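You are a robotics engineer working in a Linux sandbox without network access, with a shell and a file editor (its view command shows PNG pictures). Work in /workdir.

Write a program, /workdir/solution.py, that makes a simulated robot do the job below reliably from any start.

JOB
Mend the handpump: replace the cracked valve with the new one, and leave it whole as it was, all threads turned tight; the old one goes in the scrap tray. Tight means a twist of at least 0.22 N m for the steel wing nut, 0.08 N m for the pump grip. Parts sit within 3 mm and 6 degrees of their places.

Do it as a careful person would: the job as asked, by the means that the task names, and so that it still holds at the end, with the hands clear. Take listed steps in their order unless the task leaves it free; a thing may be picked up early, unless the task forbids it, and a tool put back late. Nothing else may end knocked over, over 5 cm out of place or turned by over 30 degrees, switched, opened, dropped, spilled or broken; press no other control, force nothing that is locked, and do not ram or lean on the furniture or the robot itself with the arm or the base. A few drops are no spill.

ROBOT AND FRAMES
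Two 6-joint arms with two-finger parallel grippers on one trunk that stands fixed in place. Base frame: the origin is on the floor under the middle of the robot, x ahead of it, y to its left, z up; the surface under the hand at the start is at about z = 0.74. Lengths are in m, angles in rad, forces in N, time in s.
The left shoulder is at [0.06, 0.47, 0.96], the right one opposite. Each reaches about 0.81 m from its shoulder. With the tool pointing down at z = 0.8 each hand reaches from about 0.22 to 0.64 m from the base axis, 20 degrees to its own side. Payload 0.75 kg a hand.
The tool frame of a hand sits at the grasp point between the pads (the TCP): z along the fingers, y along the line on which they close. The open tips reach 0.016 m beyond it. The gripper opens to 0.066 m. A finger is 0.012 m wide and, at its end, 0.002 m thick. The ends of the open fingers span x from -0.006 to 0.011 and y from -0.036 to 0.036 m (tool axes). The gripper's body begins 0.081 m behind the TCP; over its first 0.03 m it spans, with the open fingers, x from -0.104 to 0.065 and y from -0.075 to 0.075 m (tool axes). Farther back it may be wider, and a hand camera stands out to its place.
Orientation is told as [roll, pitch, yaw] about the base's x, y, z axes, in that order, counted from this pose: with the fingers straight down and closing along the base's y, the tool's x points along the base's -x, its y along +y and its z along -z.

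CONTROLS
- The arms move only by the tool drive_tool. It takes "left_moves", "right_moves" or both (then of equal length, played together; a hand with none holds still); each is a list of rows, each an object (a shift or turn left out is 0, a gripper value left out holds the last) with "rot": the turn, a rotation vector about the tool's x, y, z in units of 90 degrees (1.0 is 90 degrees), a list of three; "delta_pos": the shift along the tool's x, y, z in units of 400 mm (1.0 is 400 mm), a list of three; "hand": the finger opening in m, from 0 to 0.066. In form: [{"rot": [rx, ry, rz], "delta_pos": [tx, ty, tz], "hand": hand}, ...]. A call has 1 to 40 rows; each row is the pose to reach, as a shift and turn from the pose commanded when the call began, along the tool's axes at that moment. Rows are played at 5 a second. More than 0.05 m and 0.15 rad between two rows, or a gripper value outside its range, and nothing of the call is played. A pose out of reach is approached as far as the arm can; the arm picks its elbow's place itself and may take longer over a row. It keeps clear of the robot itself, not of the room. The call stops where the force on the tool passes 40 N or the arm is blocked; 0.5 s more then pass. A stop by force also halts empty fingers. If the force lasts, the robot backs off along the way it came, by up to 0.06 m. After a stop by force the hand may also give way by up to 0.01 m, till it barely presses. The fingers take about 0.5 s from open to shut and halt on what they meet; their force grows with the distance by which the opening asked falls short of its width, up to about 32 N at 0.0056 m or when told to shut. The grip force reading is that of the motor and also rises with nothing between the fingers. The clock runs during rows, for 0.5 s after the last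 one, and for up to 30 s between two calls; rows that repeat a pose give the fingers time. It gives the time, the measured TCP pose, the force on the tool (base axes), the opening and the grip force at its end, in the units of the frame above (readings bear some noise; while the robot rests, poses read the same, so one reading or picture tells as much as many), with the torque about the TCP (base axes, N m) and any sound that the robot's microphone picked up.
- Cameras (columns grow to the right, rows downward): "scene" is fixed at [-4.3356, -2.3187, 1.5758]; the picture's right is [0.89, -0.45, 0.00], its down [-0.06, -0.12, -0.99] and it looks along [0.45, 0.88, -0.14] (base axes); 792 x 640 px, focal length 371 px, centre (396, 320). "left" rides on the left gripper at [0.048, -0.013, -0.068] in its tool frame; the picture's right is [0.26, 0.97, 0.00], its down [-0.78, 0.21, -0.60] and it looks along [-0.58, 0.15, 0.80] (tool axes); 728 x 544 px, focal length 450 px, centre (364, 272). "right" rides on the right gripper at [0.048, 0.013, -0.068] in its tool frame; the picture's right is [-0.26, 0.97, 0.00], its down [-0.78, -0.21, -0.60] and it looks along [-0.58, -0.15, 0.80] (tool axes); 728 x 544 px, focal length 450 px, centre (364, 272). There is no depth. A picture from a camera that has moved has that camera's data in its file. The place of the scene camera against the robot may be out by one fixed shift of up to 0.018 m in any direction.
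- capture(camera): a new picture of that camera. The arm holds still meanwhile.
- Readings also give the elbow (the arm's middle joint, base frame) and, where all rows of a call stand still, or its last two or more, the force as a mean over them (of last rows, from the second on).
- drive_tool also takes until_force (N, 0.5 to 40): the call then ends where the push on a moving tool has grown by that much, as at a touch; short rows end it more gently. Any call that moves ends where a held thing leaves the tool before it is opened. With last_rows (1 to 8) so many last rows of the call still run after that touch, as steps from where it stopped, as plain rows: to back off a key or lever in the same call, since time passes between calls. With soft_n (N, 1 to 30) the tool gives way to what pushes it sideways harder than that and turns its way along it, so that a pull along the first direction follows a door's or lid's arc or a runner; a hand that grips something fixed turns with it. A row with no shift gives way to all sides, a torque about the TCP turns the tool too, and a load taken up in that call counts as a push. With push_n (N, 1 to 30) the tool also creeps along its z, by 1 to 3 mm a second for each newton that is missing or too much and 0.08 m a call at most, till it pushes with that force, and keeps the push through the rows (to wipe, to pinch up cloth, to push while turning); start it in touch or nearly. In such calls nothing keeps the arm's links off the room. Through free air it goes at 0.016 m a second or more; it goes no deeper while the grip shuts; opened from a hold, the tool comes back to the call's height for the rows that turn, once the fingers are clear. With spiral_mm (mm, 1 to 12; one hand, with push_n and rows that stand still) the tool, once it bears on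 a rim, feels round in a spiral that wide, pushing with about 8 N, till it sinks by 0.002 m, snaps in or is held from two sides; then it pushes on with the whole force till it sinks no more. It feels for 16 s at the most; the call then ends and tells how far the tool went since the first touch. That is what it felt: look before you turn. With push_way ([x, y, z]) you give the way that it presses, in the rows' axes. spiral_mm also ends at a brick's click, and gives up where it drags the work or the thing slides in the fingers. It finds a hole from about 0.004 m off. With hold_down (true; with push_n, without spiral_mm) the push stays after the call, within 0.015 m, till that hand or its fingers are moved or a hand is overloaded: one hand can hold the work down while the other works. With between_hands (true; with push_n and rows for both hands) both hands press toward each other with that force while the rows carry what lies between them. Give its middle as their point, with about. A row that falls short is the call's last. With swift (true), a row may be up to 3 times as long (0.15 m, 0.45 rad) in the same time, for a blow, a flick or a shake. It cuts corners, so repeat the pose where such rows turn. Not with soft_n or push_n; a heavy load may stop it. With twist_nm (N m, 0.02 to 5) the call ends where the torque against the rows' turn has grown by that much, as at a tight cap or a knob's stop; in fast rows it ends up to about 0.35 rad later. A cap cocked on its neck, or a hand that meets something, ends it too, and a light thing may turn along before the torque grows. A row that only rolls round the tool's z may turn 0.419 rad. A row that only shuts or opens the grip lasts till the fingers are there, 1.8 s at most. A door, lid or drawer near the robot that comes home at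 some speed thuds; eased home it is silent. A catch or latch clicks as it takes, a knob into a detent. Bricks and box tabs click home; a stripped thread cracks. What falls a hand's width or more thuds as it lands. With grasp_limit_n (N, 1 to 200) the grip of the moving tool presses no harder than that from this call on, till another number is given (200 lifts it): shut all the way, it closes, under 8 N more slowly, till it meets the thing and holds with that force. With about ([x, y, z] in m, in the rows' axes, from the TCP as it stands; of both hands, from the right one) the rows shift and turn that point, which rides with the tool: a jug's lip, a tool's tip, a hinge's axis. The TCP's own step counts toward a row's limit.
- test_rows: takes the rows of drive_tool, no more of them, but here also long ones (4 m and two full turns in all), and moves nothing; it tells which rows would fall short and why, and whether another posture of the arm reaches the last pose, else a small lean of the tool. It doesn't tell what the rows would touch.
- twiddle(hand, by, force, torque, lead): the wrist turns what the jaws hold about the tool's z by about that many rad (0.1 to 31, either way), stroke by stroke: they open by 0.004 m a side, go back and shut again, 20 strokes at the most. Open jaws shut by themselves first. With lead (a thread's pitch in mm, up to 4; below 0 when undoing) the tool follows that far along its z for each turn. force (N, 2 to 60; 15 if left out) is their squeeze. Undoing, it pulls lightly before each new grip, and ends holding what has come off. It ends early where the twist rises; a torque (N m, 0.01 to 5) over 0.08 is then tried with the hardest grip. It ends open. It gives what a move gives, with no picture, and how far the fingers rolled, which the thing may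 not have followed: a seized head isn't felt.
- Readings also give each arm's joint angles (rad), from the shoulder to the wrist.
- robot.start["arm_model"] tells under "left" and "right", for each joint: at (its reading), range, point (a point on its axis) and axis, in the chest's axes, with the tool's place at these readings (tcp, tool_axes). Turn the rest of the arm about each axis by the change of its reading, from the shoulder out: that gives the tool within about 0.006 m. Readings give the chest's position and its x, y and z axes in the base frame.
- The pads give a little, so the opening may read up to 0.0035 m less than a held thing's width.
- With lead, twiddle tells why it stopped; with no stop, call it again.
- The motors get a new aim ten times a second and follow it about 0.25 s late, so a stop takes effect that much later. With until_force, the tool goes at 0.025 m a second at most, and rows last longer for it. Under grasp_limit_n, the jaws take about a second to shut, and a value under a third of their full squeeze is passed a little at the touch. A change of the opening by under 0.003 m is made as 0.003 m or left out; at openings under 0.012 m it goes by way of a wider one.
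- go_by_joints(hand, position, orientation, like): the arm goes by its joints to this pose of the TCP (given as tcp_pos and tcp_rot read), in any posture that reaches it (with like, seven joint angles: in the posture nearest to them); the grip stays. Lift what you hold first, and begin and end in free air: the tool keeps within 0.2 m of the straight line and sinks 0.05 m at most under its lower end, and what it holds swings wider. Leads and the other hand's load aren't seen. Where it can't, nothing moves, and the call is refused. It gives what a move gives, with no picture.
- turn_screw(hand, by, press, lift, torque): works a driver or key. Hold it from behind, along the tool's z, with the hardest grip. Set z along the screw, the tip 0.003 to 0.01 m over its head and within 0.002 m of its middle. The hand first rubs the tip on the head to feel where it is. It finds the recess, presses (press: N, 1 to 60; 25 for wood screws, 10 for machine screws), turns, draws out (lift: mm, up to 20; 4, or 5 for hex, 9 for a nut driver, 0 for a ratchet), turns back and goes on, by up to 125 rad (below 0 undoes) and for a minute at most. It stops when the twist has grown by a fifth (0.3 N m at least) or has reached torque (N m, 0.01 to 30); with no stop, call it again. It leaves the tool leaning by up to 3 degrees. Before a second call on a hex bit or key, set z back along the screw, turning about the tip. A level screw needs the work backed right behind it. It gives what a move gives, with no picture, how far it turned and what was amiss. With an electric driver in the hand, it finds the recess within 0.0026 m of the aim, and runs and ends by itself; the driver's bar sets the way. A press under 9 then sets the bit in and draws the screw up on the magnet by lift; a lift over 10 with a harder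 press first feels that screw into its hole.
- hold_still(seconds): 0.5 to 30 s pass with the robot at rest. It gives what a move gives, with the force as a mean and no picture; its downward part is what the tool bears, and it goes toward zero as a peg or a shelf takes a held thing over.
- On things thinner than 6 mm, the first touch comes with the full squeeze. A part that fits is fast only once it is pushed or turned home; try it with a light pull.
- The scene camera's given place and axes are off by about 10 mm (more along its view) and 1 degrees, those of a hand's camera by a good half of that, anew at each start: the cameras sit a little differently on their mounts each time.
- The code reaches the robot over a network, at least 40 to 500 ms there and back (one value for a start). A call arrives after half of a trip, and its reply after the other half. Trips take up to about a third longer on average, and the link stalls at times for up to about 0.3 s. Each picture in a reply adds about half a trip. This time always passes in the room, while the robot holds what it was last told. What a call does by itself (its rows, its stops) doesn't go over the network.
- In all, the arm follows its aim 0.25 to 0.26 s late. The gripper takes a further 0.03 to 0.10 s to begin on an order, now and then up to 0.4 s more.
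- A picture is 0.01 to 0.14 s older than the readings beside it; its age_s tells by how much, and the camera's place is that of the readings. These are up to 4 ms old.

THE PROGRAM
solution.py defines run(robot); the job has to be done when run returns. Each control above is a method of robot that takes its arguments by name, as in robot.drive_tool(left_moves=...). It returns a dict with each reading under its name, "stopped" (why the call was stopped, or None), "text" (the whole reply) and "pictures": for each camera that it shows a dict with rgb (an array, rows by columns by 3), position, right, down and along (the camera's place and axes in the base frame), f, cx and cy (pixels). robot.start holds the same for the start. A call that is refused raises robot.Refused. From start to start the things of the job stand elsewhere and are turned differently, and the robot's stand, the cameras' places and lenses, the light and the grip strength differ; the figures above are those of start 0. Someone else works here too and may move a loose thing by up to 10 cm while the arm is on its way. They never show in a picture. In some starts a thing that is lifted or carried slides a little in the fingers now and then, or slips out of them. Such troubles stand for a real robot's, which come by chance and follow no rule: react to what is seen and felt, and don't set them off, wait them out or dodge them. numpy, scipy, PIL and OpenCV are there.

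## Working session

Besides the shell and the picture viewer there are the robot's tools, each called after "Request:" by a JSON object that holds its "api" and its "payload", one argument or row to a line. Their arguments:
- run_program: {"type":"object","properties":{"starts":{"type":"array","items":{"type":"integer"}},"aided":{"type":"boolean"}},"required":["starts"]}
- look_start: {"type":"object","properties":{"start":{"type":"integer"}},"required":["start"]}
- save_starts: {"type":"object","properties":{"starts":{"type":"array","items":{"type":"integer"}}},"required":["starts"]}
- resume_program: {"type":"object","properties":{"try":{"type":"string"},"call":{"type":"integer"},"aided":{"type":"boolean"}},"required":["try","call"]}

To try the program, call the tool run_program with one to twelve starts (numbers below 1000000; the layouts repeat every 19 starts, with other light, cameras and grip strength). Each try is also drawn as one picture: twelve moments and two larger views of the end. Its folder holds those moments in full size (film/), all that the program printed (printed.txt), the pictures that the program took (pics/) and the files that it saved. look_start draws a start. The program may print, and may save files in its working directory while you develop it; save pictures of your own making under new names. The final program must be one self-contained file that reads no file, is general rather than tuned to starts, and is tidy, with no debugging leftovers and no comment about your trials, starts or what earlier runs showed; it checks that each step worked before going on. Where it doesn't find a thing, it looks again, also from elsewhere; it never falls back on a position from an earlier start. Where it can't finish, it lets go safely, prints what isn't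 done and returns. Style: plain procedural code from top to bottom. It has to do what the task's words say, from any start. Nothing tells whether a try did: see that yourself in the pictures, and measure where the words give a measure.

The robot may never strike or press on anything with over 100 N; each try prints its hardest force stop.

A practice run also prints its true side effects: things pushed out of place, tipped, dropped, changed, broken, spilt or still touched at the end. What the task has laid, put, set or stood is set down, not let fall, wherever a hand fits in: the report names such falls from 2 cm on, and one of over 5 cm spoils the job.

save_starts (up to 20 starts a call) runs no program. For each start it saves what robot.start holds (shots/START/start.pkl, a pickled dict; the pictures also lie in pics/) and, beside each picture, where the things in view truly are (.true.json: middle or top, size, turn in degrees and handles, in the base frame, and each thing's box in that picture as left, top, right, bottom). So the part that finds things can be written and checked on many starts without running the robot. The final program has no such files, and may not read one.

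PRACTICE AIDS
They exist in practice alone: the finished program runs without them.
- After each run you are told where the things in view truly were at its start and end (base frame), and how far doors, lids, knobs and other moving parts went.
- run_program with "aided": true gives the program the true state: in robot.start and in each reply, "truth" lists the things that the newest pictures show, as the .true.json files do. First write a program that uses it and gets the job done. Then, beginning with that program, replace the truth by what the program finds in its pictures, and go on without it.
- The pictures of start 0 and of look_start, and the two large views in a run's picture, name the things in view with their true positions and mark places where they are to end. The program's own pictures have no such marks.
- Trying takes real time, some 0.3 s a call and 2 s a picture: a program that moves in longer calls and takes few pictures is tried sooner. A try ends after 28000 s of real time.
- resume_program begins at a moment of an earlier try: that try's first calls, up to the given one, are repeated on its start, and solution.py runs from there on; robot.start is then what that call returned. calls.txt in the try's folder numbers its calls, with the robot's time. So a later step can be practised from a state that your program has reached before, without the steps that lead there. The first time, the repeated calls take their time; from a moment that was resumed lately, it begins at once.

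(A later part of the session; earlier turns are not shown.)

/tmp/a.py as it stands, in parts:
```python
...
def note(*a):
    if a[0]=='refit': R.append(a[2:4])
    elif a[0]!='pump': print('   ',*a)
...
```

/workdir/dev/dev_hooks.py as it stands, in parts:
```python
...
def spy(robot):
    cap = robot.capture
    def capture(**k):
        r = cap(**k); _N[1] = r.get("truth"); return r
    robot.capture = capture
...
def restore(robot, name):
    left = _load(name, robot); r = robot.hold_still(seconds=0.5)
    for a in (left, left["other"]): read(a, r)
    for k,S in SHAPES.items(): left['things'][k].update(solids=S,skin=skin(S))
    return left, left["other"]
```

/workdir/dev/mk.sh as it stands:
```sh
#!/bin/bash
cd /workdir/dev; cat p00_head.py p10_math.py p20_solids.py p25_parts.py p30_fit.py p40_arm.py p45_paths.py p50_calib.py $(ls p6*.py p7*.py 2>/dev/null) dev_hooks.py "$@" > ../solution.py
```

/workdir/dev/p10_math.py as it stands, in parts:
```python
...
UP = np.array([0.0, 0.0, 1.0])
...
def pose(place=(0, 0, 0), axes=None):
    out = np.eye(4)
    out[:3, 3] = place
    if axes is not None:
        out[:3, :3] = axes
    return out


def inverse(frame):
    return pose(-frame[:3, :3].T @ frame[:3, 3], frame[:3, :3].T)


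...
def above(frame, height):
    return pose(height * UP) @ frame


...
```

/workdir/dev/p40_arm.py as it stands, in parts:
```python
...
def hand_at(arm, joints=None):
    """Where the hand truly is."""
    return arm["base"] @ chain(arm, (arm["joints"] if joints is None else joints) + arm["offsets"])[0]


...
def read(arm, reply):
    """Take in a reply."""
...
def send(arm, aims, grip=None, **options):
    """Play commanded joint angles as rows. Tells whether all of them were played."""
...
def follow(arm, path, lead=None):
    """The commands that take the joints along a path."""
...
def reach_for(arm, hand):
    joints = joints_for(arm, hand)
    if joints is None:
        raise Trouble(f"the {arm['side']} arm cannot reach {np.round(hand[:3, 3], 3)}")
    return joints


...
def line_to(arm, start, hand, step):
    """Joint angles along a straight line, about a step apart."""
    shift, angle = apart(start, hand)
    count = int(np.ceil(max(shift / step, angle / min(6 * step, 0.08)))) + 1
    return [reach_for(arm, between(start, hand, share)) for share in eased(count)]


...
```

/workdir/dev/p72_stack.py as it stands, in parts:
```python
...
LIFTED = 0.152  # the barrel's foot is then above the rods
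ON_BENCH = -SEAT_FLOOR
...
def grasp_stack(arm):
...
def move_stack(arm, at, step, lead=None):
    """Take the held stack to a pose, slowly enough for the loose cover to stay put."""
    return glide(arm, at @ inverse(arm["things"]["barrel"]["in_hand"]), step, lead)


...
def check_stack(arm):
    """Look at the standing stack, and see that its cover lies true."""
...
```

```bash
cd /workdir/runs; cat > /workdir/dev/inhand.py <<'EOF'
import re,sys,glob
for d in sys.argv[1:]:
    L=open(d+'/log.txt').read().split('\n'); print('==',d)
    gap=None; t=0; t0=None; side=None; last={}
    for i,l in enumerate(L):
        m=re.match(r'   \. (.) t=(\S+) n=(\d+) p=\[(.*?)\] gap=(\S+)',l)
        if m:
            side,t,gap=m[1],float(m[2]),float(m[5])
            if side in last and abs(last[side]-gap)>1.5 and m[3]=='2' and gap<last[side]: t0=t
            last[side]=gap
        m=re.match(r'      TRUTH (steel wing nut|valve cage|cracked valve|new valve|pump barrel) \[(.*?)\] yaw (\S+) tilt (\d+)',l)
        if m and int(m[4])>=3: print(f'   t={t} held since {t0} gap={gap}',l.strip()[6:])
EOF
python /workdir/dev/inhand.py 026_start{0,1,4,5,6,8,12,16} | awk '{k=$6 $7 $8 $9 $10 $11; if (k!=p) print; p=k}' | cut -c1-150
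```

```text
   t=441.0 held since 437.0 gap=12.2 cracked valve [0.303, -0.005, 0.786] yaw -100.0 tilt 6 [0.772, 0.8]
== 026_start1
   t=489.9 held since 474.9 gap=12.5 cracked valve [0.303, -0.001, 0.799] yaw 89.0 tilt 7 [0.784, 0.814]
== 026_start4
   t=500.9 held since 488.3 gap=12.6 cracked valve [0.302, 0.004, 0.787] yaw 89.0 tilt 9 [0.772, 0.801]
   t=849.0 held since 830.2 gap=30.4 steel wing nut [0.417, 0.17, 0.752] yaw -145.0 tilt 102 [0.733, 0.77]
== 026_start6
   t=504.9 held since 487.1 gap=12.7 cracked valve [0.309, -0.008, 0.785] yaw 89.0 tilt 5 [0.772, 0.799]
== 026_start8
   t=508.8 held since 492.9 gap=12.5 cracked valve [0.311, -0.011, 0.786] yaw 98.0 tilt 11 [0.77, 0.802]
== 026_start12
   t=435.1 held since 430.4 gap=47.4 valve cage [0.29, 0.13, 0.799] yaw -100.0 tilt 3 [0.782, 0.815]
   t=464.5 held since 460.6 gap=12.2 cracked valve [0.313, -0.001, 0.783] yaw -100.0 tilt 6 [0.769, 0.798]
== 026_start16
   t=508.7 held since 503.4 gap=12.2 cracked valve [0.308, 0.0, 0.792] yaw -61.0 tilt 16 [0.773, 0.811]
```

```bash
cd /workdir/runs; for s in 3 1 4 5 6 8 12 16; do echo == $s;  awk '/##### put back barrel/{f=1} f' 026_start$s/log.txt | grep '   \. l' | awk '/gap=5[5-8]/{n++; if (n<=6) print}' | cut -c1-120; done;  awk '/##### screw on the right/{f=1} f' 026_start5/log.txt | grep -v 'leg\|TRUTH scrap\|TRUTH leaf\|TRUTH new\|TRUTH valve\|TRUTH crack\|TRUTH pump\|TRUTH spout' | head -40 | cut -c1-170
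```

```text
== 3
   . l t=597.4 n=2 p=[ -1.89 235.85  60.14] gap=56.6 F=[ 3.2  2.7 -0.6] T=[-0.08  0.07 -0.08] lag=[ 0.27 -1.76  0.01  0.
   . l t=599.5 n=5 p=[ -1.97 234.95  81.07] gap=56.6 F=[  2.7   1.8 -11.7] T=[ 0.03 -0.08  0.05] lag=[ 0.14 -2.83  0.09 
   . l t=603.7 n=18 p=[ -2.51 235.51 245.94] gap=56.6 F=[  0.7  -0.3 -10.7] T=[ 0.1  -0.09  0.07] lag=[-0.42 -2.75 -1.11
   . l t=612.4 n=40 p=[ -2.02  27.62 244.81] gap=56.6 F=[-5.3  0.9 -6.6] T=[ 0.18 -0.05 -0.1 ] lag=[ 0.27 -1.27 -1.41  1
   . l t=614.6 n=8 p=[ -0.65   6.63 245.08] gap=56.6 F=[-4.9  2.  -6. ] T=[ 0.26 -0.02 -0.11] lag=[ 0.5  -1.35 -1.4   1.
   . l t=617.6 n=12 p=[  7.93   7.34 186.41] gap=56.6 F=[-3.5  5.8 12.1] T=[0.25 0.16 0.21] lag=[ 1.02  0.37  0.28 -0.42
== 1
   . l t=628.7 n=2 p=[ -1.11 234.2   60.89] gap=56.6 F=[-3.3  1.   2.7] T=[-0.1   0.14 -0.01] lag=[ 0.21 -0.36 -0.52  0.
   . l t=630.4 n=5 p=[ -1.79 233.88  82.91] gap=56.6 F=[  3.7   1.  -12. ] T=[ 0.13 -0.06  0.1 ] lag=[ 0.25 -2.5  -0.27 
   . l t=634.8 n=18 p=[ -2.96 232.55 247.81] gap=56.6 F=[  0.1  -0.8 -11.1] T=[ 0.06 -0.11  0.1 ] lag=[ 0.07 -2.63 -1.36
   . l t=643.6 n=40 p=[ -1.07  23.87 247.9 ] gap=56.6 F=[-5.   1.3 -7.4] T=[ 0.05 -0.12 -0.15] lag=[ 0.35 -1.13 -1.55  1
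   . l t=645.7 n=7 p=[ -0.97   3.75 248.57] gap=56.6 F=[-5.   2.1 -6. ] T=[ 0.07 -0.09 -0.1 ] lag=[ 0.26 -1.12 -1.4   2.
   . l t=648.9 n=12 p=[ -1.06   2.06 163.52] gap=56.6 F=[ 0.4  0.  -5. ] T=[0.13 0.04 0.01] lag=[ 0.05 -1.02 -0.45  1.78
== 4
   . l t=637.7 n=2 p=[-41.56 234.83  61.89] gap=56.5 F=[2.2 3.3 1.4] T=[-0.08  0.1  -0.07] lag=[ 0.34 -1.79  0.09  0.42 
   . l t=639.4 n=5 p=[-41.19 234.85  82.04] gap=56.5 F=[  2.4   2.5 -12.1] T=[ 0.13 -0.04  0.05] lag=[ 0.26 -2.66 -0.15 
   . l t=643.7 n=18 p=[-43.19 234.08 247.1 ] gap=56.5 F=[  0.    1.1 -10.3] T=[ 0.18 -0.03  0.03] lag=[ 0.21 -2.65 -1.31
   . l t=652.4 n=40 p=[ -6.51  27.45 247.02] gap=56.5 F=[-3.5 -0.5 -7.4] T=[ 0.03 -0.09 -0.04] lag=[ 0.38 -1.15 -1.27  1
   . l t=654.7 n=8 p=[ -3.18   5.98 245.63] gap=56.5 F=[-4.3 -1.1 -7.2] T=[ 0.06 -0.08 -0.12] lag=[ 0.5  -1.22 -1.37  1.
   . l t=657.8 n=12 p=[ -3.12   4.23 161.46] gap=56.5 F=[ 0.1 -0.2 -4.7] T=[-0.04  0.01 -0.09] lag=[ 0.27 -1.07 -0.45  1
== 5
   . l t=650.8 n=2 p=[ -1.97 234.11  60.73] gap=56.6 F=[ 4.   2.8 -0.5] T=[-0.07  0.12 -0.11] lag=[ 0.19 -1.53 -0.23  0.
   . l t=652.5 n=5 p=[ -2.93 233.46  80.81] gap=56.6 F=[  3.9   2.1 -10.9] T=[ 0.09 -0.08  0.1 ] lag=[ 0.23 -2.86 -0.16 
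   . l t=656.8 n=18 p=[ -3.83 231.84 246.67] gap=56.6 F=[ 0.3  0.4 -9.6] T=[ 0.04 -0.12  0.11] lag=[ 0.   -2.63 -1.39  1
   . l t=665.5 n=40 p=[ -3.17  23.04 245.53] gap=56.6 F=[-4.2  0.6 -6.7] T=[ 0.07 -0.04 -0.09] lag=[ 0.19 -1.18 -1.4   1
   . l t=667.6 n=7 p=[ -3.41   4.16 246.62] gap=56.6 F=[-4.3  1.6 -6.5] T=[ 0.06 -0.02 -0.14] lag=[ 0.23 -1.01 -1.59  1.
   . l t=670.7 n=12 p=[ -2.96   2.79 161.33] gap=56.6 F=[-3.1  0.2 -5. ] T=[0.16 0.02 0.01] lag=[ 0.06 -1.05 -1.26  1.27
== 6
   . l t=721.9 n=2 p=[ -1.89 236.13  62.44] gap=56.9 F=[ 3.1  1.6 -0.4] T=[-0.1   0.08 -0.08] lag=[ 0.17 -1.61  0.09  0.
   . l t=723.9 n=5 p=[ -2.09 235.92  81.81] gap=56.9 F=[  2.5   0.  -11.2] T=[ 0.14 -0.07  0.08] lag=[ 0.28 -3.02 -0.02 
   . l t=728.4 n=18 p=[ -3.41 235.07 248.64] gap=56.9 F=[ -1.    1.1 -10. ] T=[ 0.08 -0.07  0.1 ] lag=[ 0.14 -2.69 -1.24
   . l t=737.4 n=40 p=[ -3.88  26.1  247.71] gap=56.9 F=[-4.9  1.5 -6.4] T=[ 0.07 -0.07 -0.11] lag=[ 0.11 -1.   -1.62  1
   . l t=739.9 n=8 p=[ -2.91   4.48 247.9 ] gap=56.9 F=[-4.   1.7 -7. ] T=[ 0.01 -0.02 -0.06] lag=[ 0.25 -1.1  -1.84  1.
   . l t=743.2 n=12 p=[ -1.23   4.13 163.53] gap=56.9 F=[-2.1  1.6 -5. ] T=[ 0.12 -0.03  0.05] lag=[-0.27 -1.26 -1.    1
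== 8
   . l t=657.3 n=2 p=[ -3.91 234.74  60.81] gap=56.8 F=[3.3 1.4 0.1] T=[-0.02  0.13 -0.1 ] lag=[ 0.26 -1.5   0.02  0.31 
   . l t=658.9 n=5 p=[ -5.07 234.34  82.32] gap=56.8 F=[  3.6   0.6 -11.6] T=[ 0.1  -0.07  0.06] lag=[ 0.27 -2.57 -0.19 
   . l t=663.2 n=18 p=[ -6.82 233.85 247.71] gap=56.8 F=[ -0.6   0.3 -10.8] T=[ 0.07 -0.08  0.11] lag=[ 0.19 -2.44 -1.37
   . l t=671.9 n=40 p=[ -5.34  26.43 247.35] gap=56.8 F=[-4.3  1.8 -7. ] T=[ 0.07 -0.07 -0.1 ] lag=[ 0.21 -0.66 -1.93  1
   . l t=674.1 n=8 p=[ -3.63   4.81 247.71] gap=56.8 F=[-4.5  1.3 -7.7] T=[ 0.05 -0.06 -0.09] lag=[ 0.34 -0.75 -1.66  2.
   . l t=677.1 n=12 p=[ -1.24   3.09 164.46] gap=56.8 F=[-1.5  1.1 -5.9] T=[ 0.12 -0.01  0.03] lag=[ 0.26 -0.95 -1.18  1
== 12
   . l t=630.2 n=2 p=[ -2.84 238.19  61.91] gap=56.6 F=[ 0.2  1.3 -0.6] T=[-0.16 -0.09 -0.05] lag=[ 0.16 -1.7  -0.09  0.
   . l t=632.1 n=6 p=[ -3.62 238.12  83.07] gap=56.6 F=[  4.7   0.7 -10.7] T=[ 0.11 -0.03  0.08] lag=[ 0.28 -2.58 -0.38 
   . l t=636.4 n=18 p=[ -4.12 239.61 247.82] gap=56.6 F=[ -0.2  -1.5 -10.5] T=[ 0.04 -0.06  0.08] lag=[-0.12 -2.62 -1.48
   . l t=645.1 n=40 p=[ -4.07  26.91 246.55] gap=56.6 F=[-3.9  2.  -6.4] T=[ 0.03 -0.04 -0.09] lag=[ 0.07 -1.2  -1.81  1
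   . l t=647.4 n=8 p=[ -4.29   6.41 247.61] gap=56.6 F=[-4.4  2.6 -7.2] T=[ 0.09 -0.07 -0.09] lag=[ 0.4  -1.03 -2.02  1.
   . l t=650.5 n=12 p=[ -3.5    3.25 163.29] gap=56.6 F=[-3.   1.1 -5.6] T=[ 0.    0.   -0.11] lag=[ 0.14 -1.31 -1.18  1
== 16
   . l t=700.7 n=2 p=[  1.05 233.98  61.04] gap=56.4 F=[-2.9  0.   2.1] T=[ 0.12 -0.06  0.05] lag=[ 0.04 -0.88  0.34  0.
   . l t=702.4 n=5 p=[  2.4  231.65  81.32] gap=56.4 F=[  3.   -0.2 -11.4] T=[0.11 0.   0.08] lag=[-0.08 -3.03  0.34  0.
   . l t=706.8 n=18 p=[  2.29 234.55 247.58] gap=56.4 F=[ 0.5  0.2 -9.8] T=[ 0.02 -0.11  0.09] lag=[-0.31 -3.01 -0.73  1
   . l t=715.6 n=40 p=[  2.76  25.88 247.28] gap=56.4 F=[-4.   2.4 -7.5] T=[ 0.05 -0.09 -0.13] lag=[ 0.34 -1.62 -0.94  1
   . l t=717.9 n=8 p=[  1.98   3.59 247.04] gap=56.4 F=[-3.8  2.1 -5.5] T=[ 0.03 -0.01 -0.1 ] lag=[ 0.31 -1.5  -1.2   1.
   . l t=721.1 n=12 p=[  2.06   2.51 162.44] gap=56.4 F=[ 0.2 -0.1 -5.2] T=[ 0.11 -0.01  0.01] lag=[ 0.26 -1.58 -0.11  1
##### screw on the right wing nut
   . l t=825.4 n=22 p=[-207.86   38.12   63.63] gap=29.6 F=[-1.7  2.3  0.3] T=[-0.03 -0.04 -0.05] lag=[ 0.3  -0.52 -0.72 -0.21  0.24  0.47]  
picture 64 left t=825.4
      TRUTH steel wing nut [0.49, 0.26, 0.913] yaw -82.0 tilt 0 [0.902, 0.924]
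      TRUTH steel wing nut [0.28, 0.24, 0.751] yaw -49.0 tilt 0 [0.74, 0.762]
refit right nut 0.91 174 0.13 [-209.49   40.13   -0.12] yaw 41.1 moved [ 0.19 -0.24 -0.12] [-0.02  0.04 -0.03]
   . l t=827.5 n=5 p=[-208.03   37.31   26.93] gap=29.6 F=[ 1.  -0.6  1.5] T=[ 0.    0.08 -0.02] lag=[-0.03 -0.5   0.12  0.41 -0.03 -0.67]  
   . l t=828.9 n=4 p=[-208.53   38.43   20.76] gap=29.6 F=[-0.5 -0.4  1.6] T=[0.03 0.03 0.05] lag=[-0.55 -0.36  0.17  0.3  -0.56 -0.8 ]  
   . l t=830.2 n=2 p=[-207.3    38.28   20.32] gap=16.4 F=[ 1.  -1.1  1.3] T=[ 0.03 -0.01  0.  ] lag=[-0.4  -0.43  0.15  0.28 -0.18 -0.49]  
   . l t=831.9 n=5 p=[-207.25   38.19   49.98] gap=16.4 F=[ 0.6  0.2 -2.4] T=[-0.04 -0.02 -0.01] lag=[ 0.37 -1.37 -0.64 -0.18 -0.03  0.56]  
   . l t=837.0 n=16 p=[  1.53 -59.4  206.31] gap=16.4 F=[-6.   4.5 -1.2] T=[-0.01 -0.01  0.01] lag=[-0.15 -0.13 -1.93  0.18  0.48  0.05]  
picture 65 left t=837.0
      TRUTH steel wing nut [0.49, 0.26, 0.913] yaw -82.0 tilt 0 [0.902, 0.924]
      TRUTH steel wing nut [0.489, 0.143, 0.937] yaw -40.0 tilt 0 [0.927, 0.948]
sight 0.78 172 off [-0.01 -0.61 -0.45] 0.15
refit right nut 0.66 102 0.22 [  0.15 -57.94 185.67] yaw 50.0 moved [ 0.6  -0.81  0.2 ] [0.03 0.42 0.2 ]
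refit right nut 0.69 108 0.22 [  1.23 -58.36 184.56] yaw 49.3 moved [-2.23  2.11 -0.82] [ 7.69  8.68 -0.55]
refit right nut 0.65 101 0.23 [ -1.1  -57.46 187.09] yaw 50.8 moved [ 3.13 -3.56  0.28] [-7.32 -7.76  1.17]
   . l t=840.5 n=4 p=[  1.23 -60.63 201.32] gap=16.4 F=[-6.7  5.1 -2.2] T=[ 0.03 -0.08 -0.06] lag=[ 0.36 -0.42 -1.37  0.11  0.41  0.13]  
   . l t=841.8 n=3 p=[  2.04 -61.3  199.13] gap=16.4 F=[-1.1  0.8 -0.4] T=[-0.01  0.    0.05] lag=[ 0.4  -0.55 -0.22 -0.25  0.   -0.38]  
   . l t=843.0 n=3 p=[  2.31 -60.85 197.15] gap=16.4 F=[ 6.3 -4.8  0.2] T=[ 0.07  0.02 -0.04] lag=[ 0.39 -2.18  0.21 -0.01 -0.22  0.56]  
   . l t=844.7 n=5 p=[ -0.41 -62.85 192.72] gap=16.4 F=[ 6.7 -6.   2. ] T=[ 0.06  0.   -0.04] lag=[ 0.18 -1.84  0.07  0.21 -0.23  0.13]  
in right nut [ -1.73 -61.79 171.43]
   . l t=846.0 n=3 p=[ -0.3  -62.97 192.73] gap=16.4 F=[-5.3  4.2  0.7] T=[-0.04 -0.04  0.05] lag=[-0.42 -0.3  -0.79 -0.13 -0.1  -0.63]  
   . l t=847.3 n=2 p=[ -0.12 -62.91 191.6 ] gap=30.4 F=[-4.3  2.2 -1. ] T=[-0.02  0.05  0.07] lag=[-0.41 -0.43 -0.76 -0.13 -0.08 -0.63]  
   . l t=849.0 n=5 p=[ -0.29 -61.5  237.33] gap=30.4 F=[-6.8  5.7 -2.1] T=[ 0.   -0.02 -0.03] lag=[-0.28 -0.38 -1.32  0.06  0.16  0.45]  
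picture 66 left t=849.0
      TRUTH steel wing nut [0.49, 0.26, 0.913] yaw -82.0 tilt 0 [0.902, 0.924]
      TRUTH steel wing nut [0.417, 0.17, 0.752] yaw -145.0 tilt 102 [0.733, 0.77]
sight 0.88 180 off [ 0.7  -0.31 -0.35] 0.28
refit right nut 0.05 12 0.31 [ -0.13 -60.14 169.35] yaw 47.0 moved [-0.13 -0.14 -0.05] [ 0.03 -0.   -3.  ]
likely [(0.33, array([ 0.  , -0.06])), (0.33, array([ 0.  , -0.06])), (0.31, array([ 0.  , -0.06])), (0.31, array([ 0.  , -0.06]))]
refit right nut 0.05 12 0.31 [ -0.13 -60.14 169.35] yaw 47.2 moved [-0.13 -0.14 -0.05] [ 0.03  0.   -2.81]
refit right nut 0.05 12 0.29 [ -0.   -60.21 163.03] yaw 83.9 moved [-0.   -0.21  0.03] [ 0.01  0.   -0.12]
refit right nut 0.06 12 0.31 [  0.05 -60.09 163.04] yaw 0.1 moved [ 0.05 -0.09  0.04] [0.   0.   0.05]
refit right nut 0.05 11 0.3 [ -0.07 -59.94 162.93] yaw 131.9 moved [-0.07  0.06 -0.07] [-0.01 -0.01 -0.14]
refit right nut 0.07 13 0.31 [ -0.02 -60.32 163.04] yaw 164.2 moved [-0.02 -0.32  0.04] [ 0.01 -0.   -3.76]
   . l t=854.0 n=6 p=[-55.34 -61.59 262.08] gap=66.0 F=[ 5.8 -4.8  1.2] T=[-0.01  0.   -0.04] lag=[ 0.35 -1.93 -0.14 -0.03 -0.11  0.37]  
picture 67 left t=854.0
      TRUTH steel wing nut [0.49, 0.26, 0.913] yaw -82.0 tilt 0 [0.902, 0.924]
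```

```bash
cd /workdir/dev; grep "checkpoint [38] " ../runs/026_start2/log.txt ../runs/026_start3/log.txt; grep -n " 35[0-9]\.\| 34[0-9]\." ../runs/026_start2/calls.txt; grep -n " 57[0-9]\.\| 58[0-9]\." ../runs/026_start3/calls.txt
cat > x9.py <<'EOF'
def brief(L):
    r=L['robot'].capture(camera='left')
    note('   force',L['reply']['left_finger_force'],[(t['name'][5:],t['centre'],t['tilt']) for t in r['truth'] if t['name'].startswith(('pump','spout'))])
def run(robot):
    spy(robot)
    if robot.start['time_s']<500:
        L,R=restore(robot,'/workdir/runs/026_start2/state03.pkl')
        grasp_stack(L); brief(L)
        for h in np.arange(.005,.0701,.005):
            send(L,follow(L,[reach_for(L,pose(h*UP)@inverse(L['things']['barrel']['in_hand']))])); brief(L)
    else:
        L,R=restore(robot,'/workdir/runs/026_start3/state08.pkl')
        check_stack(L); park=L['things']['barrel']['at']; grasp_stack(L); brief(L)
        move_stack(L, above(park, 0.02), 0.005); brief(L)
        move_stack(L, above(park, LIFTED - ON_BENCH), 0.01); brief(L)
        P=line_to(L,hand_at(L),pose(LIFTED*UP)@inverse(L['things']['barrel']['in_hand']),.005)
        for k in range(0,len(P),3):
            send(L,follow(L,P[k:k+3])); brief(L)
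EOF
./mk.sh x9.py
```

```text
../runs/026_start2/log.txt:===== checkpoint 3 t=353.8
../runs/026_start3/log.txt:===== checkpoint 3 t=335.6
../runs/026_start3/log.txt:===== checkpoint 8 t=576.5
111:111 340.2 s drive_tool
112:112 342.0 s drive_tool
113:113 346.9 s drive_tool
114:114 347.0 s capture
115:115 349.3 s drive_tool
116:116 350.8 s drive_tool
117:117 352.1 s drive_tool
118:118 353.8 s drive_tool
119:119 353.9 s capture
209:209 570.2 s drive_tool
210:210 571.4 s drive_tool
211:211 572.7 s drive_tool
212:212 573.7 s drive_tool
213:213 574.9 s drive_tool
214:214 576.5 s drive_tool
215:215 576.5 s capture
216:216 582.4 s drive_tool
217:217 582.4 s capture
```

```bash
cd /workdir; ls; ls dev; wc -l dev/p*.py; cat dev/x9.py
```

```text
__pycache__
dev
pics
runs
shots
solution.py
start0
v
ba.py
ba0.npy
ba0.py
body0.py
dev_hooks.py
e1.py
e2.py
e3.py
fing0.py
fing1.py
inhand.py
kerr.py
kerr2.py
kin0.py
lib0.py
lint.py
m1.py
m2.py
m3.py
m4.py
m5.py
m6.py
m7.py
m8.py
m9.py
mk.sh
model0.py
old
p00_head.py
p10_math.py
p20_solids.py
p25_parts.py
p30_fit.py
p40_arm.py
p45_paths.py
p50_calib.py
p60_things.py
p65_carry.py
p70_nuts.py
p72_stack.py
p75_job.py
pump1.pkl
pump1.py
pump2.pkl
pump2.py
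pump3.pkl
pump3.py
rect0.py
s.py
sub.py
vis.py
x1.py
x2.py
x3.py
x4.py
x5.py
x6.py
x7.py
x8.py
x9.py
     7 dev/p00_head.py
    66 dev/p10_math.py
   173 dev/p20_solids.py
   101 dev/p25_parts.py
   189 dev/p30_fit.py
   217 dev/p40_arm.py
   188 dev/p45_paths.py
   216 dev/p50_calib.py
   130 dev/p60_things.py
   185 dev/p65_carry.py
   127 dev/p70_nuts.py
   221 dev/p72_stack.py
   162 dev/p75_job.py
    45 dev/pump1.py
    13 dev/pump2.py
    47 dev/pump3.py
  2087 total
def brief(L):
    r=L['robot'].capture(camera='left')
    note('   force',L['reply']['left_finger_force'],[(t['name'][5:],t['centre'],t['tilt']) for t in r['truth'] if t['name'].startswith(('pump','spout'))])
def run(robot):
    spy(robot)
    if robot.start['time_s']<500:
        L,R=restore(robot,'/workdir/runs/026_start2/state03.pkl')
        grasp_stack(L); brief(L)
        for h in np.arange(.005,.0701,.005):
            send(L,follow(L,[reach_for(L,pose(h*UP)@inverse(L['things']['barrel']['in_hand']))])); brief(L)
    else:
        L,R=restore(robot,'/workdir/runs/026_start3/state08.pkl')
        check_stack(L); park=L['things']['barrel']['at']; grasp_stack(L); brief(L)
        move_stack(L, above(park, 0.02), 0.005); brief(L)
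        move_stack(L, above(park, LIFTED - ON_BENCH), 0.01); brief(L)
        P=line_to(L,hand_at(L),pose(LIFTED*UP)@inverse(L['things']['barrel']['in_hand']),.005)
        for k in range(0,len(P),3):
            send(L,follow(L,P[k:k+3])); brief(L)
```

```bash
cd /workdir/dev; cat p00_head.py p10_math.py p20_solids.py p25_parts.py
```

```text
import heapq

import cv2
import numpy as np
from scipy.optimize import least_squares
from scipy.spatial.transform import Rotation

# ---------------------------------------------------------------- poses

UP = np.array([0.0, 0.0, 1.0])
FINGERS_DOWN = np.diag([-1.0, 1.0, -1.0])


def turn(vector):
    return cv2.Rodrigues(np.array(vector, float))[0]


def turn_vector(matrix):
    return Rotation.from_matrix(matrix).as_rotvec()


def pose(place=(0, 0, 0), axes=None):
    out = np.eye(4)
    out[:3, 3] = place
    if axes is not None:
        out[:3, :3] = axes
    return out


def inverse(frame):
    return pose(-frame[:3, :3].T @ frame[:3, 3], frame[:3, :3].T)


def apply(frame, points):
    return np.asarray(points, float) @ frame[:3, :3].T + frame[:3, 3]


def about(pivot, vector, shift=(0, 0, 0)):
    """The motion that turns round a pivot and then shifts."""
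    axes = turn(vector)
    pivot = np.asarray(pivot, float)
    return pose(pivot - axes @ pivot + shift, axes)


def unit(vector):
    vector = np.asarray(vector, float)
    return vector / np.maximum(np.linalg.norm(vector, axis=-1, keepdims=True), 1e-12)


def wrap(angle, period=2 * np.pi):
    return (angle + period / 2) % period - period / 2


def heading(vector):
    return np.arctan2(vector[1], vector[0])


def spun(angle, place=(0, 0, 0)):
    return pose(place, turn([0, 0, angle]))


def above(frame, height):
    return pose(height * UP) @ frame


def yaw_of(frame):
    return heading(frame[:3, 0])


def tilt_of(frame):
    return np.arccos(np.clip(frame[2, 2], -1, 1))


# ---------------------------------------------------------------- shapes and how they look

TINTS = {  # (blue minus red, green excess), both as shares of the brightness
    "blue": (0.30, 0.0), "wood": (-0.27, 0.02), "board": (-0.27, 0.02), "steel": (0.0, 0.0), "chrome": (0.0, 0.0),
    "white": (-0.08, 0.0), "brass": (-0.36, 0.08), "red": (-0.45, -0.17),
    "leather": (-0.34, -0.03), "black": (-0.03, 0.0), "room": (-0.10, 0.02),
}
STUFFS = list(TINTS)
TINT_TABLE = np.array(list(TINTS.values()))
CLEAR_TINT = 0.14  # stuffs that differ by less are told apart by their brightness
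HIDES, OUTLINE, CREASES = 0, 1, 2  # which of a solid's edges are looked for in pictures


def frustum(low, high, stuff, frame=None, edges=OUTLINE):
    """The convex solid between two level outlines (anticlockwise, corner for corner)."""
    low, high = np.array(low, float), np.array(high, float)
    low_next, high_next = np.roll(low, -1, axis=0), np.roll(high, -1, axis=0)
    out = unit(np.cross(low_next - low, high - low))
    return dict(normals=np.vstack([out, UP, -UP]), offsets=np.r_[(out * low).sum(1), high[0, 2], -low[0, 2]],
                starts=np.vstack([low, high, low]), ends=np.vstack([low_next, high_next, high]),
                stuff=STUFFS.index(stuff), frame=np.eye(4) if frame is None else frame, edges=edges)


def prism(outline, low, high, stuff, frame=None, edges=OUTLINE):
    return frustum([(x, y, low) for x, y in outline], [(x, y, high) for x, y in outline], stuff, frame, edges)


def block(low, high, stuff, frame=None, edges=OUTLINE):
    outline = [(low[0], low[1]), (high[0], low[1]), (high[0], high[1]), (low[0], high[1])]
    return prism(outline, low[2], high[2], stuff, frame, edges)


def drum(start, end, radius, stuff, bore=0.0, edges=OUTLINE):
    """A cylinder, or a tube, between two points."""
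    start, end = np.array(start, float), np.array(end, float)
    z = unit(end - start)
    x = unit(np.cross([0.0, 1.0, 0.0] if abs(z[1]) < 0.9 else [1.0, 0.0, 0.0], z))
    return dict(radius=radius, bore=bore, length=np.linalg.norm(end - start), stuff=STUFFS.index(stuff),
                frame=pose(start, np.c_[x, np.cross(z, x), z]), edges=edges)


def post(y, low, high, radius, stuff, bore=0.0, edges=OUTLINE):
    return drum((0, y, low), (0, y, high), radius, stuff, bore, edges)


def rounded(corners, radii):
    """An outline with its corners rounded off."""
    corners = np.array(corners, float)
    out = []
    for i, (corner, radius) in enumerate(zip(corners, np.broadcast_to(radii, len(corners)))):
        back, on = unit(corners[i - 1] - corner), unit(corners[(i + 1) % len(corners)] - corner)
        half = np.arccos(back @ on) / 2
        centre = corner + unit(back + on) * radius / np.sin(half)
        first = heading(corner + back * radius / np.tan(half) - centre)
        for angle in first + np.linspace(0, np.pi - 2 * half, 4):
            out.append(centre + radius * np.array([np.cos(angle), np.sin(angle)]))
    return out


def moved(solids, frame, edges=CREASES):
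    """The same solids in another place."""
    return [dict(solid, frame=frame @ solid["frame"], edges=min(solid["edges"], edges)) for solid in solids]


def span_in_circle(origin, rays, radius):
    a = np.maximum(rays[:, 0] ** 2 + rays[:, 1] ** 2, 1e-12)
    b = rays[:, :2] @ origin[:2]
    root = b * b - a * (origin[:2] @ origin[:2] - radius ** 2)
    half = np.sqrt(np.maximum(root, 0))
    return np.where(root > 0, (-b - half) / a, np.inf), np.where(root > 0, (-b + half) / a, -np.inf)


def cast(solids, eye, rays):
    """For each ray from the eye: how far it goes, and which solid stops it (-1 for none)."""
    depth, index = np.full(len(rays), np.inf), np.full(len(rays), -1)
    for i, solid in enumerate(solids):
        origin = apply(inverse(solid["frame"]), eye)
        local = rays @ solid["frame"][:3, :3]
        if "radius" in solid:
            along = np.where(np.abs(local[:, 2]) < 1e-9, 1e-9, local[:, 2])
            one, two = -origin[2] / along, (solid["length"] - origin[2]) / along
            enter, leave = span_in_circle(origin, local, solid["radius"])
            enter, leave = np.maximum(enter, np.minimum(one, two)), np.minimum(leave, np.maximum(one, two))
            if solid["bore"]:
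                hole_in, hole_out = span_in_circle(origin, local, solid["bore"])
                enter = np.where((hole_in <= enter) & (enter < hole_out), hole_out, enter)
        else:
            rate = local @ solid["normals"].T
            reach = (solid["offsets"] - solid["normals"] @ origin) / np.where(np.abs(rate) < 1e-9, 1e-9, rate)
            enter = np.where(rate < 0, reach, -np.inf).max(1)
            leave = np.where(rate < 0, np.inf, reach).min(1)
        hit = (enter < leave) & (enter > 0) & (enter < depth)
        depth[hit], index[hit] = enter[hit], i
    return depth, index


def facing(solids, index, points):
    """The normals at points that lie on the solids given by index."""
    normals = np.zeros_like(points)
    for i in np.unique(index[index >= 0]):
        solid, here = solids[i], index == i
        local = apply(inverse(solid["frame"]), points[here])
        if "radius" in solid:
            on_end = np.minimum(local[:, 2:], solid["length"] - local[:, 2:]) < 1e-6
            local = np.where(on_end, np.sign(local[:, 2:] - 1e-5) * UP, unit(local * [1, 1, 0]))
        else:
            local = solid["normals"][(local @ solid["normals"].T - solid["offsets"]).argmax(1)]
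        normals[here] = local @ solid["frame"][:3, :3].T
    return normals


def outline_points(solid, eye, pitch):
    """Points along a solid's edges and contours as seen from the eye, with their directions."""
    origin = apply(inverse(solid["frame"]), eye)
    points, tangents = [], []
    if "radius" in solid:
        starts, ends = [], []
        for radius in (solid["radius"], solid["bore"]):
            if radius:
                angle = np.linspace(0, 2 * np.pi, max(12, int(2 * np.pi * radius / pitch)), endpoint=False)
                ring = np.c_[np.cos(angle), np.sin(angle), 0 * angle]
                for z in (0.0, solid["length"]):
                    points.append(radius * ring + z * UP)
                    tangents.append(np.cross(UP, ring))
        away = np.hypot(origin[0], origin[1])
        if away > solid["radius"]:
            for angle in heading(origin) + np.array([-1, 1]) * np.arccos(solid["radius"] / away):
                starts.append(solid["radius"] * np.array([np.cos(angle), np.sin(angle), 0]))
                ends.append(starts[-1] + solid["length"] * UP)
    else:
        starts, ends = solid["starts"], solid["ends"]
    for start, end in zip(starts, ends):
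        count = max(1, int(np.linalg.norm(end - start) / pitch))
        points.append(start + (np.arange(count)[:, None] + 0.5) / count * (end - start))
        tangents.append(np.tile(unit(end - start), (count, 1)))
    return apply(solid["frame"], np.vstack(points)), np.vstack(tangents) @ solid["frame"][:3, :3].T


def skin(solids, pitch=0.006):
    """Points all over the solids."""
    points = []
    for solid in solids:
        if "radius" in solid:
            angle = np.linspace(0, 2 * np.pi, 6 + int(2 * np.pi * solid["radius"] / pitch), endpoint=False)
            low = solid["radius"] * np.c_[np.cos(angle), np.sin(angle), 0 * angle]
            high = low + solid["length"] * UP
        else:
            starts, ends = np.split(solid["starts"], 3), np.split(solid["ends"], 3)
            counts = 1 + (np.linalg.norm(ends[0] - starts[0], axis=1) / pitch).astype(int)
            low, high = (np.vstack([np.linspace(a, b, n, endpoint=False) for a, b, n in zip(starts[i], ends[i], counts)])
                         for i in (0, 1))
        middle = high.mean(0)
        layers = [np.linspace(low, high, 2 + int(np.linalg.norm(high[0] - low[0]) / pitch)),
                  np.linspace(middle + 0 * high, high, 1 + int(np.linalg.norm(high - middle, axis=1).min() / pitch),
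                              endpoint=False)]
        points.append(apply(solid["frame"], np.vstack([layer.reshape(-1, 3) for layer in layers])))
    return np.vstack(points)


def distance_to(solids, points):
    """About how far the nearest of the points is from the solids (below zero inside one)."""
    least = 1.0
    for solid in solids if len(points) else []:
        local = apply(inverse(solid["frame"]), points)
        if "radius" in solid:
            away = np.maximum(np.hypot(local[:, 0], local[:, 1]) - solid["radius"],
                              np.maximum(-local[:, 2], local[:, 2] - solid["length"]))
        else:
            away = (solid["normals"] @ local.T - solid["offsets"][:, None]).max(0)
        least = min(least, away.min())
    return least


# ---------------------------------------------------------------- the parts
# The pump's frame: origin on the bench under the barrel, z up, the spout towards -x.

BENCH_HEIGHT = 0.74
ROD_Y = 0.06
ROD_TOP = 0.174
COVER_TOP = 0.162
SEAT_FLOOR, SEAT_RIM = 0.035, 0.045
BENCH = [block((-1.5, -1.5, -0.02), (1.5, 1.5, 0), "wood", edges=HIDES)]
FLANGE = np.array([(0.0475, 0), (0.0156, 0.0776), (-0.0156, 0.0776), (-0.0475, 0), (-0.0156, -0.0776), (0.0156, -0.0776)])
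BASE = [
    block((-0.0593, -0.0994, 0), (0.0593, 0.0994, 0.0157), "board"),
    block((-0.0105, -0.1214, 0), (0.0105, 0.1214, 0.0045), "steel"),
    prism(rounded(FLANGE, [0.0457, 0.0104, 0.0104] * 2), 0.0168, 0.0339, "blue"),
    prism(rounded(FLANGE - 0.0011 * unit(FLANGE), [0.0457, 0.0104, 0.0104] * 2), 0.0157, SEAT_FLOOR, "blue"),
    drum((0.03, 0, 0.025), (0.095, 0, 0.025), 0.008, "brass", edges=HIDES),
    post(0, SEAT_FLOOR, SEAT_RIM, 0.024, "brass", bore=0.021, edges=CREASES),
    post(0, SEAT_FLOOR, SEAT_FLOOR + 0.0002, 0.0118, "black"),
    post(ROD_Y, SEAT_FLOOR, ROD_TOP, 0.0037, "steel"),
    post(-ROD_Y, SEAT_FLOOR, ROD_TOP, 0.0037, "steel"),
]
BARREL = [post(0, SEAT_FLOOR, 0.125, 0.0292, "white")]
HEAD = [
    post(0, 0.1179, 0.1532, 0.0337, "blue"),
    post(ROD_Y, 0.129, 0.1532, 0.0107, "blue"),
    post(-ROD_Y, 0.129, 0.1532, 0.0107, "blue"),
    block((-0.0053, -ROD_Y, 0.1292), (0.0053, ROD_Y, 0.1532), "blue"),
]
SPOUT = [drum((-0.0621, 0, 0.139), (-0.03, 0, 0.139), 0.00875, "blue"),
         drum((-0.0621, 0, 0.139), (-0.074, 0, 0.1272), 0.00875, "blue")]
COVER = [
    block((-0.0217, -0.074, 0.1532), (0.0217, 0.074, COVER_TOP), "blue"),
    prism([(0.0336, -0.013), (0.0336, 0.013), (0.0217, 0.026), (-0.0217, 0.026), (-0.0336, 0.013),
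           (-0.0336, -0.013), (-0.0217, -0.026), (0.0217, -0.026)], 0.1532, COVER_TOP, "blue"),
    post(0, COVER_TOP, 0.174, 0.0107, "brass"),
    post(ROD_Y, 0.161, COVER_TOP + 0.0001, 0.0053, "black"),
    post(-ROD_Y, 0.161, COVER_TOP + 0.0001, 0.0053, "black"),
]
PLUNGER = [
    post(0, COVER_TOP, 0.2, 0.0046, "steel"),
    post(0, 0.192, 0.21, 0.0087, "brass"),
    drum((-0.0421, 0, 0.214), (0.0421, 0, 0.214), 0.0109, "red"),
]

# The loose parts have their origin in the middle of their underside. A nut's wings lie along y.
WING_PLANE = pose(axes=np.array([[0.0, 0, 1], [1, 0, 0], [0, 1, 0]]))
WING = np.array([(0.007, 0.0011), (0.019, 0.0051), (0.0213, 0.0175), (0.0191, 0.0206), (0.0111, 0.02), (0.0069, 0.0105)])
NUT = [post(0, 0, 0.0115, 0.0089, "chrome", edges=CREASES), post(0, 0.011, 0.0116, 0.0043, "black"),
       prism(WING, -0.002, 0.002, "chrome", WING_PLANE, CREASES),
       prism(WING[::-1] * [-1, 1], -0.002, 0.002, "chrome", WING_PLANE, CREASES)]
STEM = [post(0, 0.0036, 0.0056, 0.0119, "brass"), post(0, 0.0056, 0.0223, 0.0069, "brass", edges=CREASES)]
OLD_VALVE = [post(0, 0, 0.0036, 0.0203, "black")] + STEM
NEW_VALVE = [post(0, 0, 0.0036, 0.0203, "leather")] + STEM
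CAGE = [post(0, 0, 0.005, 0.0195, "brass", edges=HIDES), post(0, 0.005, 0.009, 0.024, "brass"),
        post(0, 0.009, 0.025, 0.02, "brass", edges=HIDES), post(0, 0.025, 0.0272, 0.024, "brass"),
        post(0, 0.0272, 0.029, 0.0222, "brass", edges=CREASES)]
RIM = np.array([(0.065, -0.042), (0.065, 0.042), (0.058, 0.049), (-0.058, 0.049),
                (-0.065, 0.042), (-0.065, -0.042), (-0.058, -0.049), (0.058, -0.049)])
TRAY_FLOOR = 0.004
TRAY = [prism(0.97 * RIM, 0, TRAY_FLOOR, "steel", edges=HIDES)] + [  # the outside of its walls mirrors the bench
    wall for a, b in zip(RIM, np.roll(RIM, -1, axis=0))
    for wall in (prism([a, b, 0.96 * b, 0.96 * a], TRAY_FLOOR, 0.029, "steel"),
                 prism([1.005 * a, 1.005 * b, 0.97 * b, 0.97 * a], 0, 0.0285, "wood", edges=HIDES))]

SHAPES = {"base": BASE, "barrel": BARREL + HEAD + SPOUT, "cover": COVER, "grip": PLUNGER, "left nut": NUT, "right nut": NUT,
          "cage": CAGE, "old valve": OLD_VALVE, "new valve": NEW_VALVE, "tray": TRAY}
NUTS = ("left nut", "right nut")
STACKED = ("barrel", "cover", "grip")
HOMES = {name: np.array(place, float) for name, place in {  # where the parts sit in the whole pump
    "base": (0, 0, 0), "barrel": (0, 0, 0), "cover": (0, 0, 0), "grip": (0, 0, 0),
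    "left nut": (0, ROD_Y, COVER_TOP), "right nut": (0, -ROD_Y, COVER_TOP),
    "old valve": (0, 0, SEAT_FLOOR), "new valve": (0, 0, SEAT_FLOOR), "cage": (0, 0, 0.04)}.items()}
NUT_GRIP = dict(height=0.0035, opening=0.03, width=0.0163)  # the fingertips' height, and the gap before and after
VALVE_GRIP = dict(height=0.01, opening=0.028, width=0.0126)
GRIPS = {"left nut": NUT_GRIP, "right nut": NUT_GRIP, "old valve": VALVE_GRIP, "new valve": VALVE_GRIP,
         "cage": dict(height=0.016, opening=0.062, width=0.047)}

FINGER_END = 0.0165
TIPS = np.array([0.003, 0.0, FINGER_END])


def finger_piece(gap, side, near, far, edges=OUTLINE):
    """The stretch of a finger between two distances from its end, in the tool's frame."""
    def section(back):
        xs = (-0.0019 - 0.36 * back, 0.008 + 0.199 * back)
        ys = sorted([side * (gap / 2 + 0.1 * back), side * (gap / 2 + 0.0017 + 0.448 * back)])
        return [(xs[i], ys[j], FINGER_END - back) for i, j in ((0, 0), (1, 0), (1, 1), (0, 1))]

    return frustum(section(far), section(near), "black", edges=edges)


def fingers(gap):
    """Both fingers as the hand's camera sees them."""
    solids = []
    for side in (-1, 1):
        solids += [finger_piece(gap, side, 0.0, 0.052), finger_piece(gap, side, 0.052, 0.09, edges=HIDES),
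                   drum((0.015, side * (gap / 2 + 0.005), -0.056), (0.015, side * (gap / 2 + 0.032), -0.056),
                        0.019, "black", edges=HIDES)]
    return solids
```

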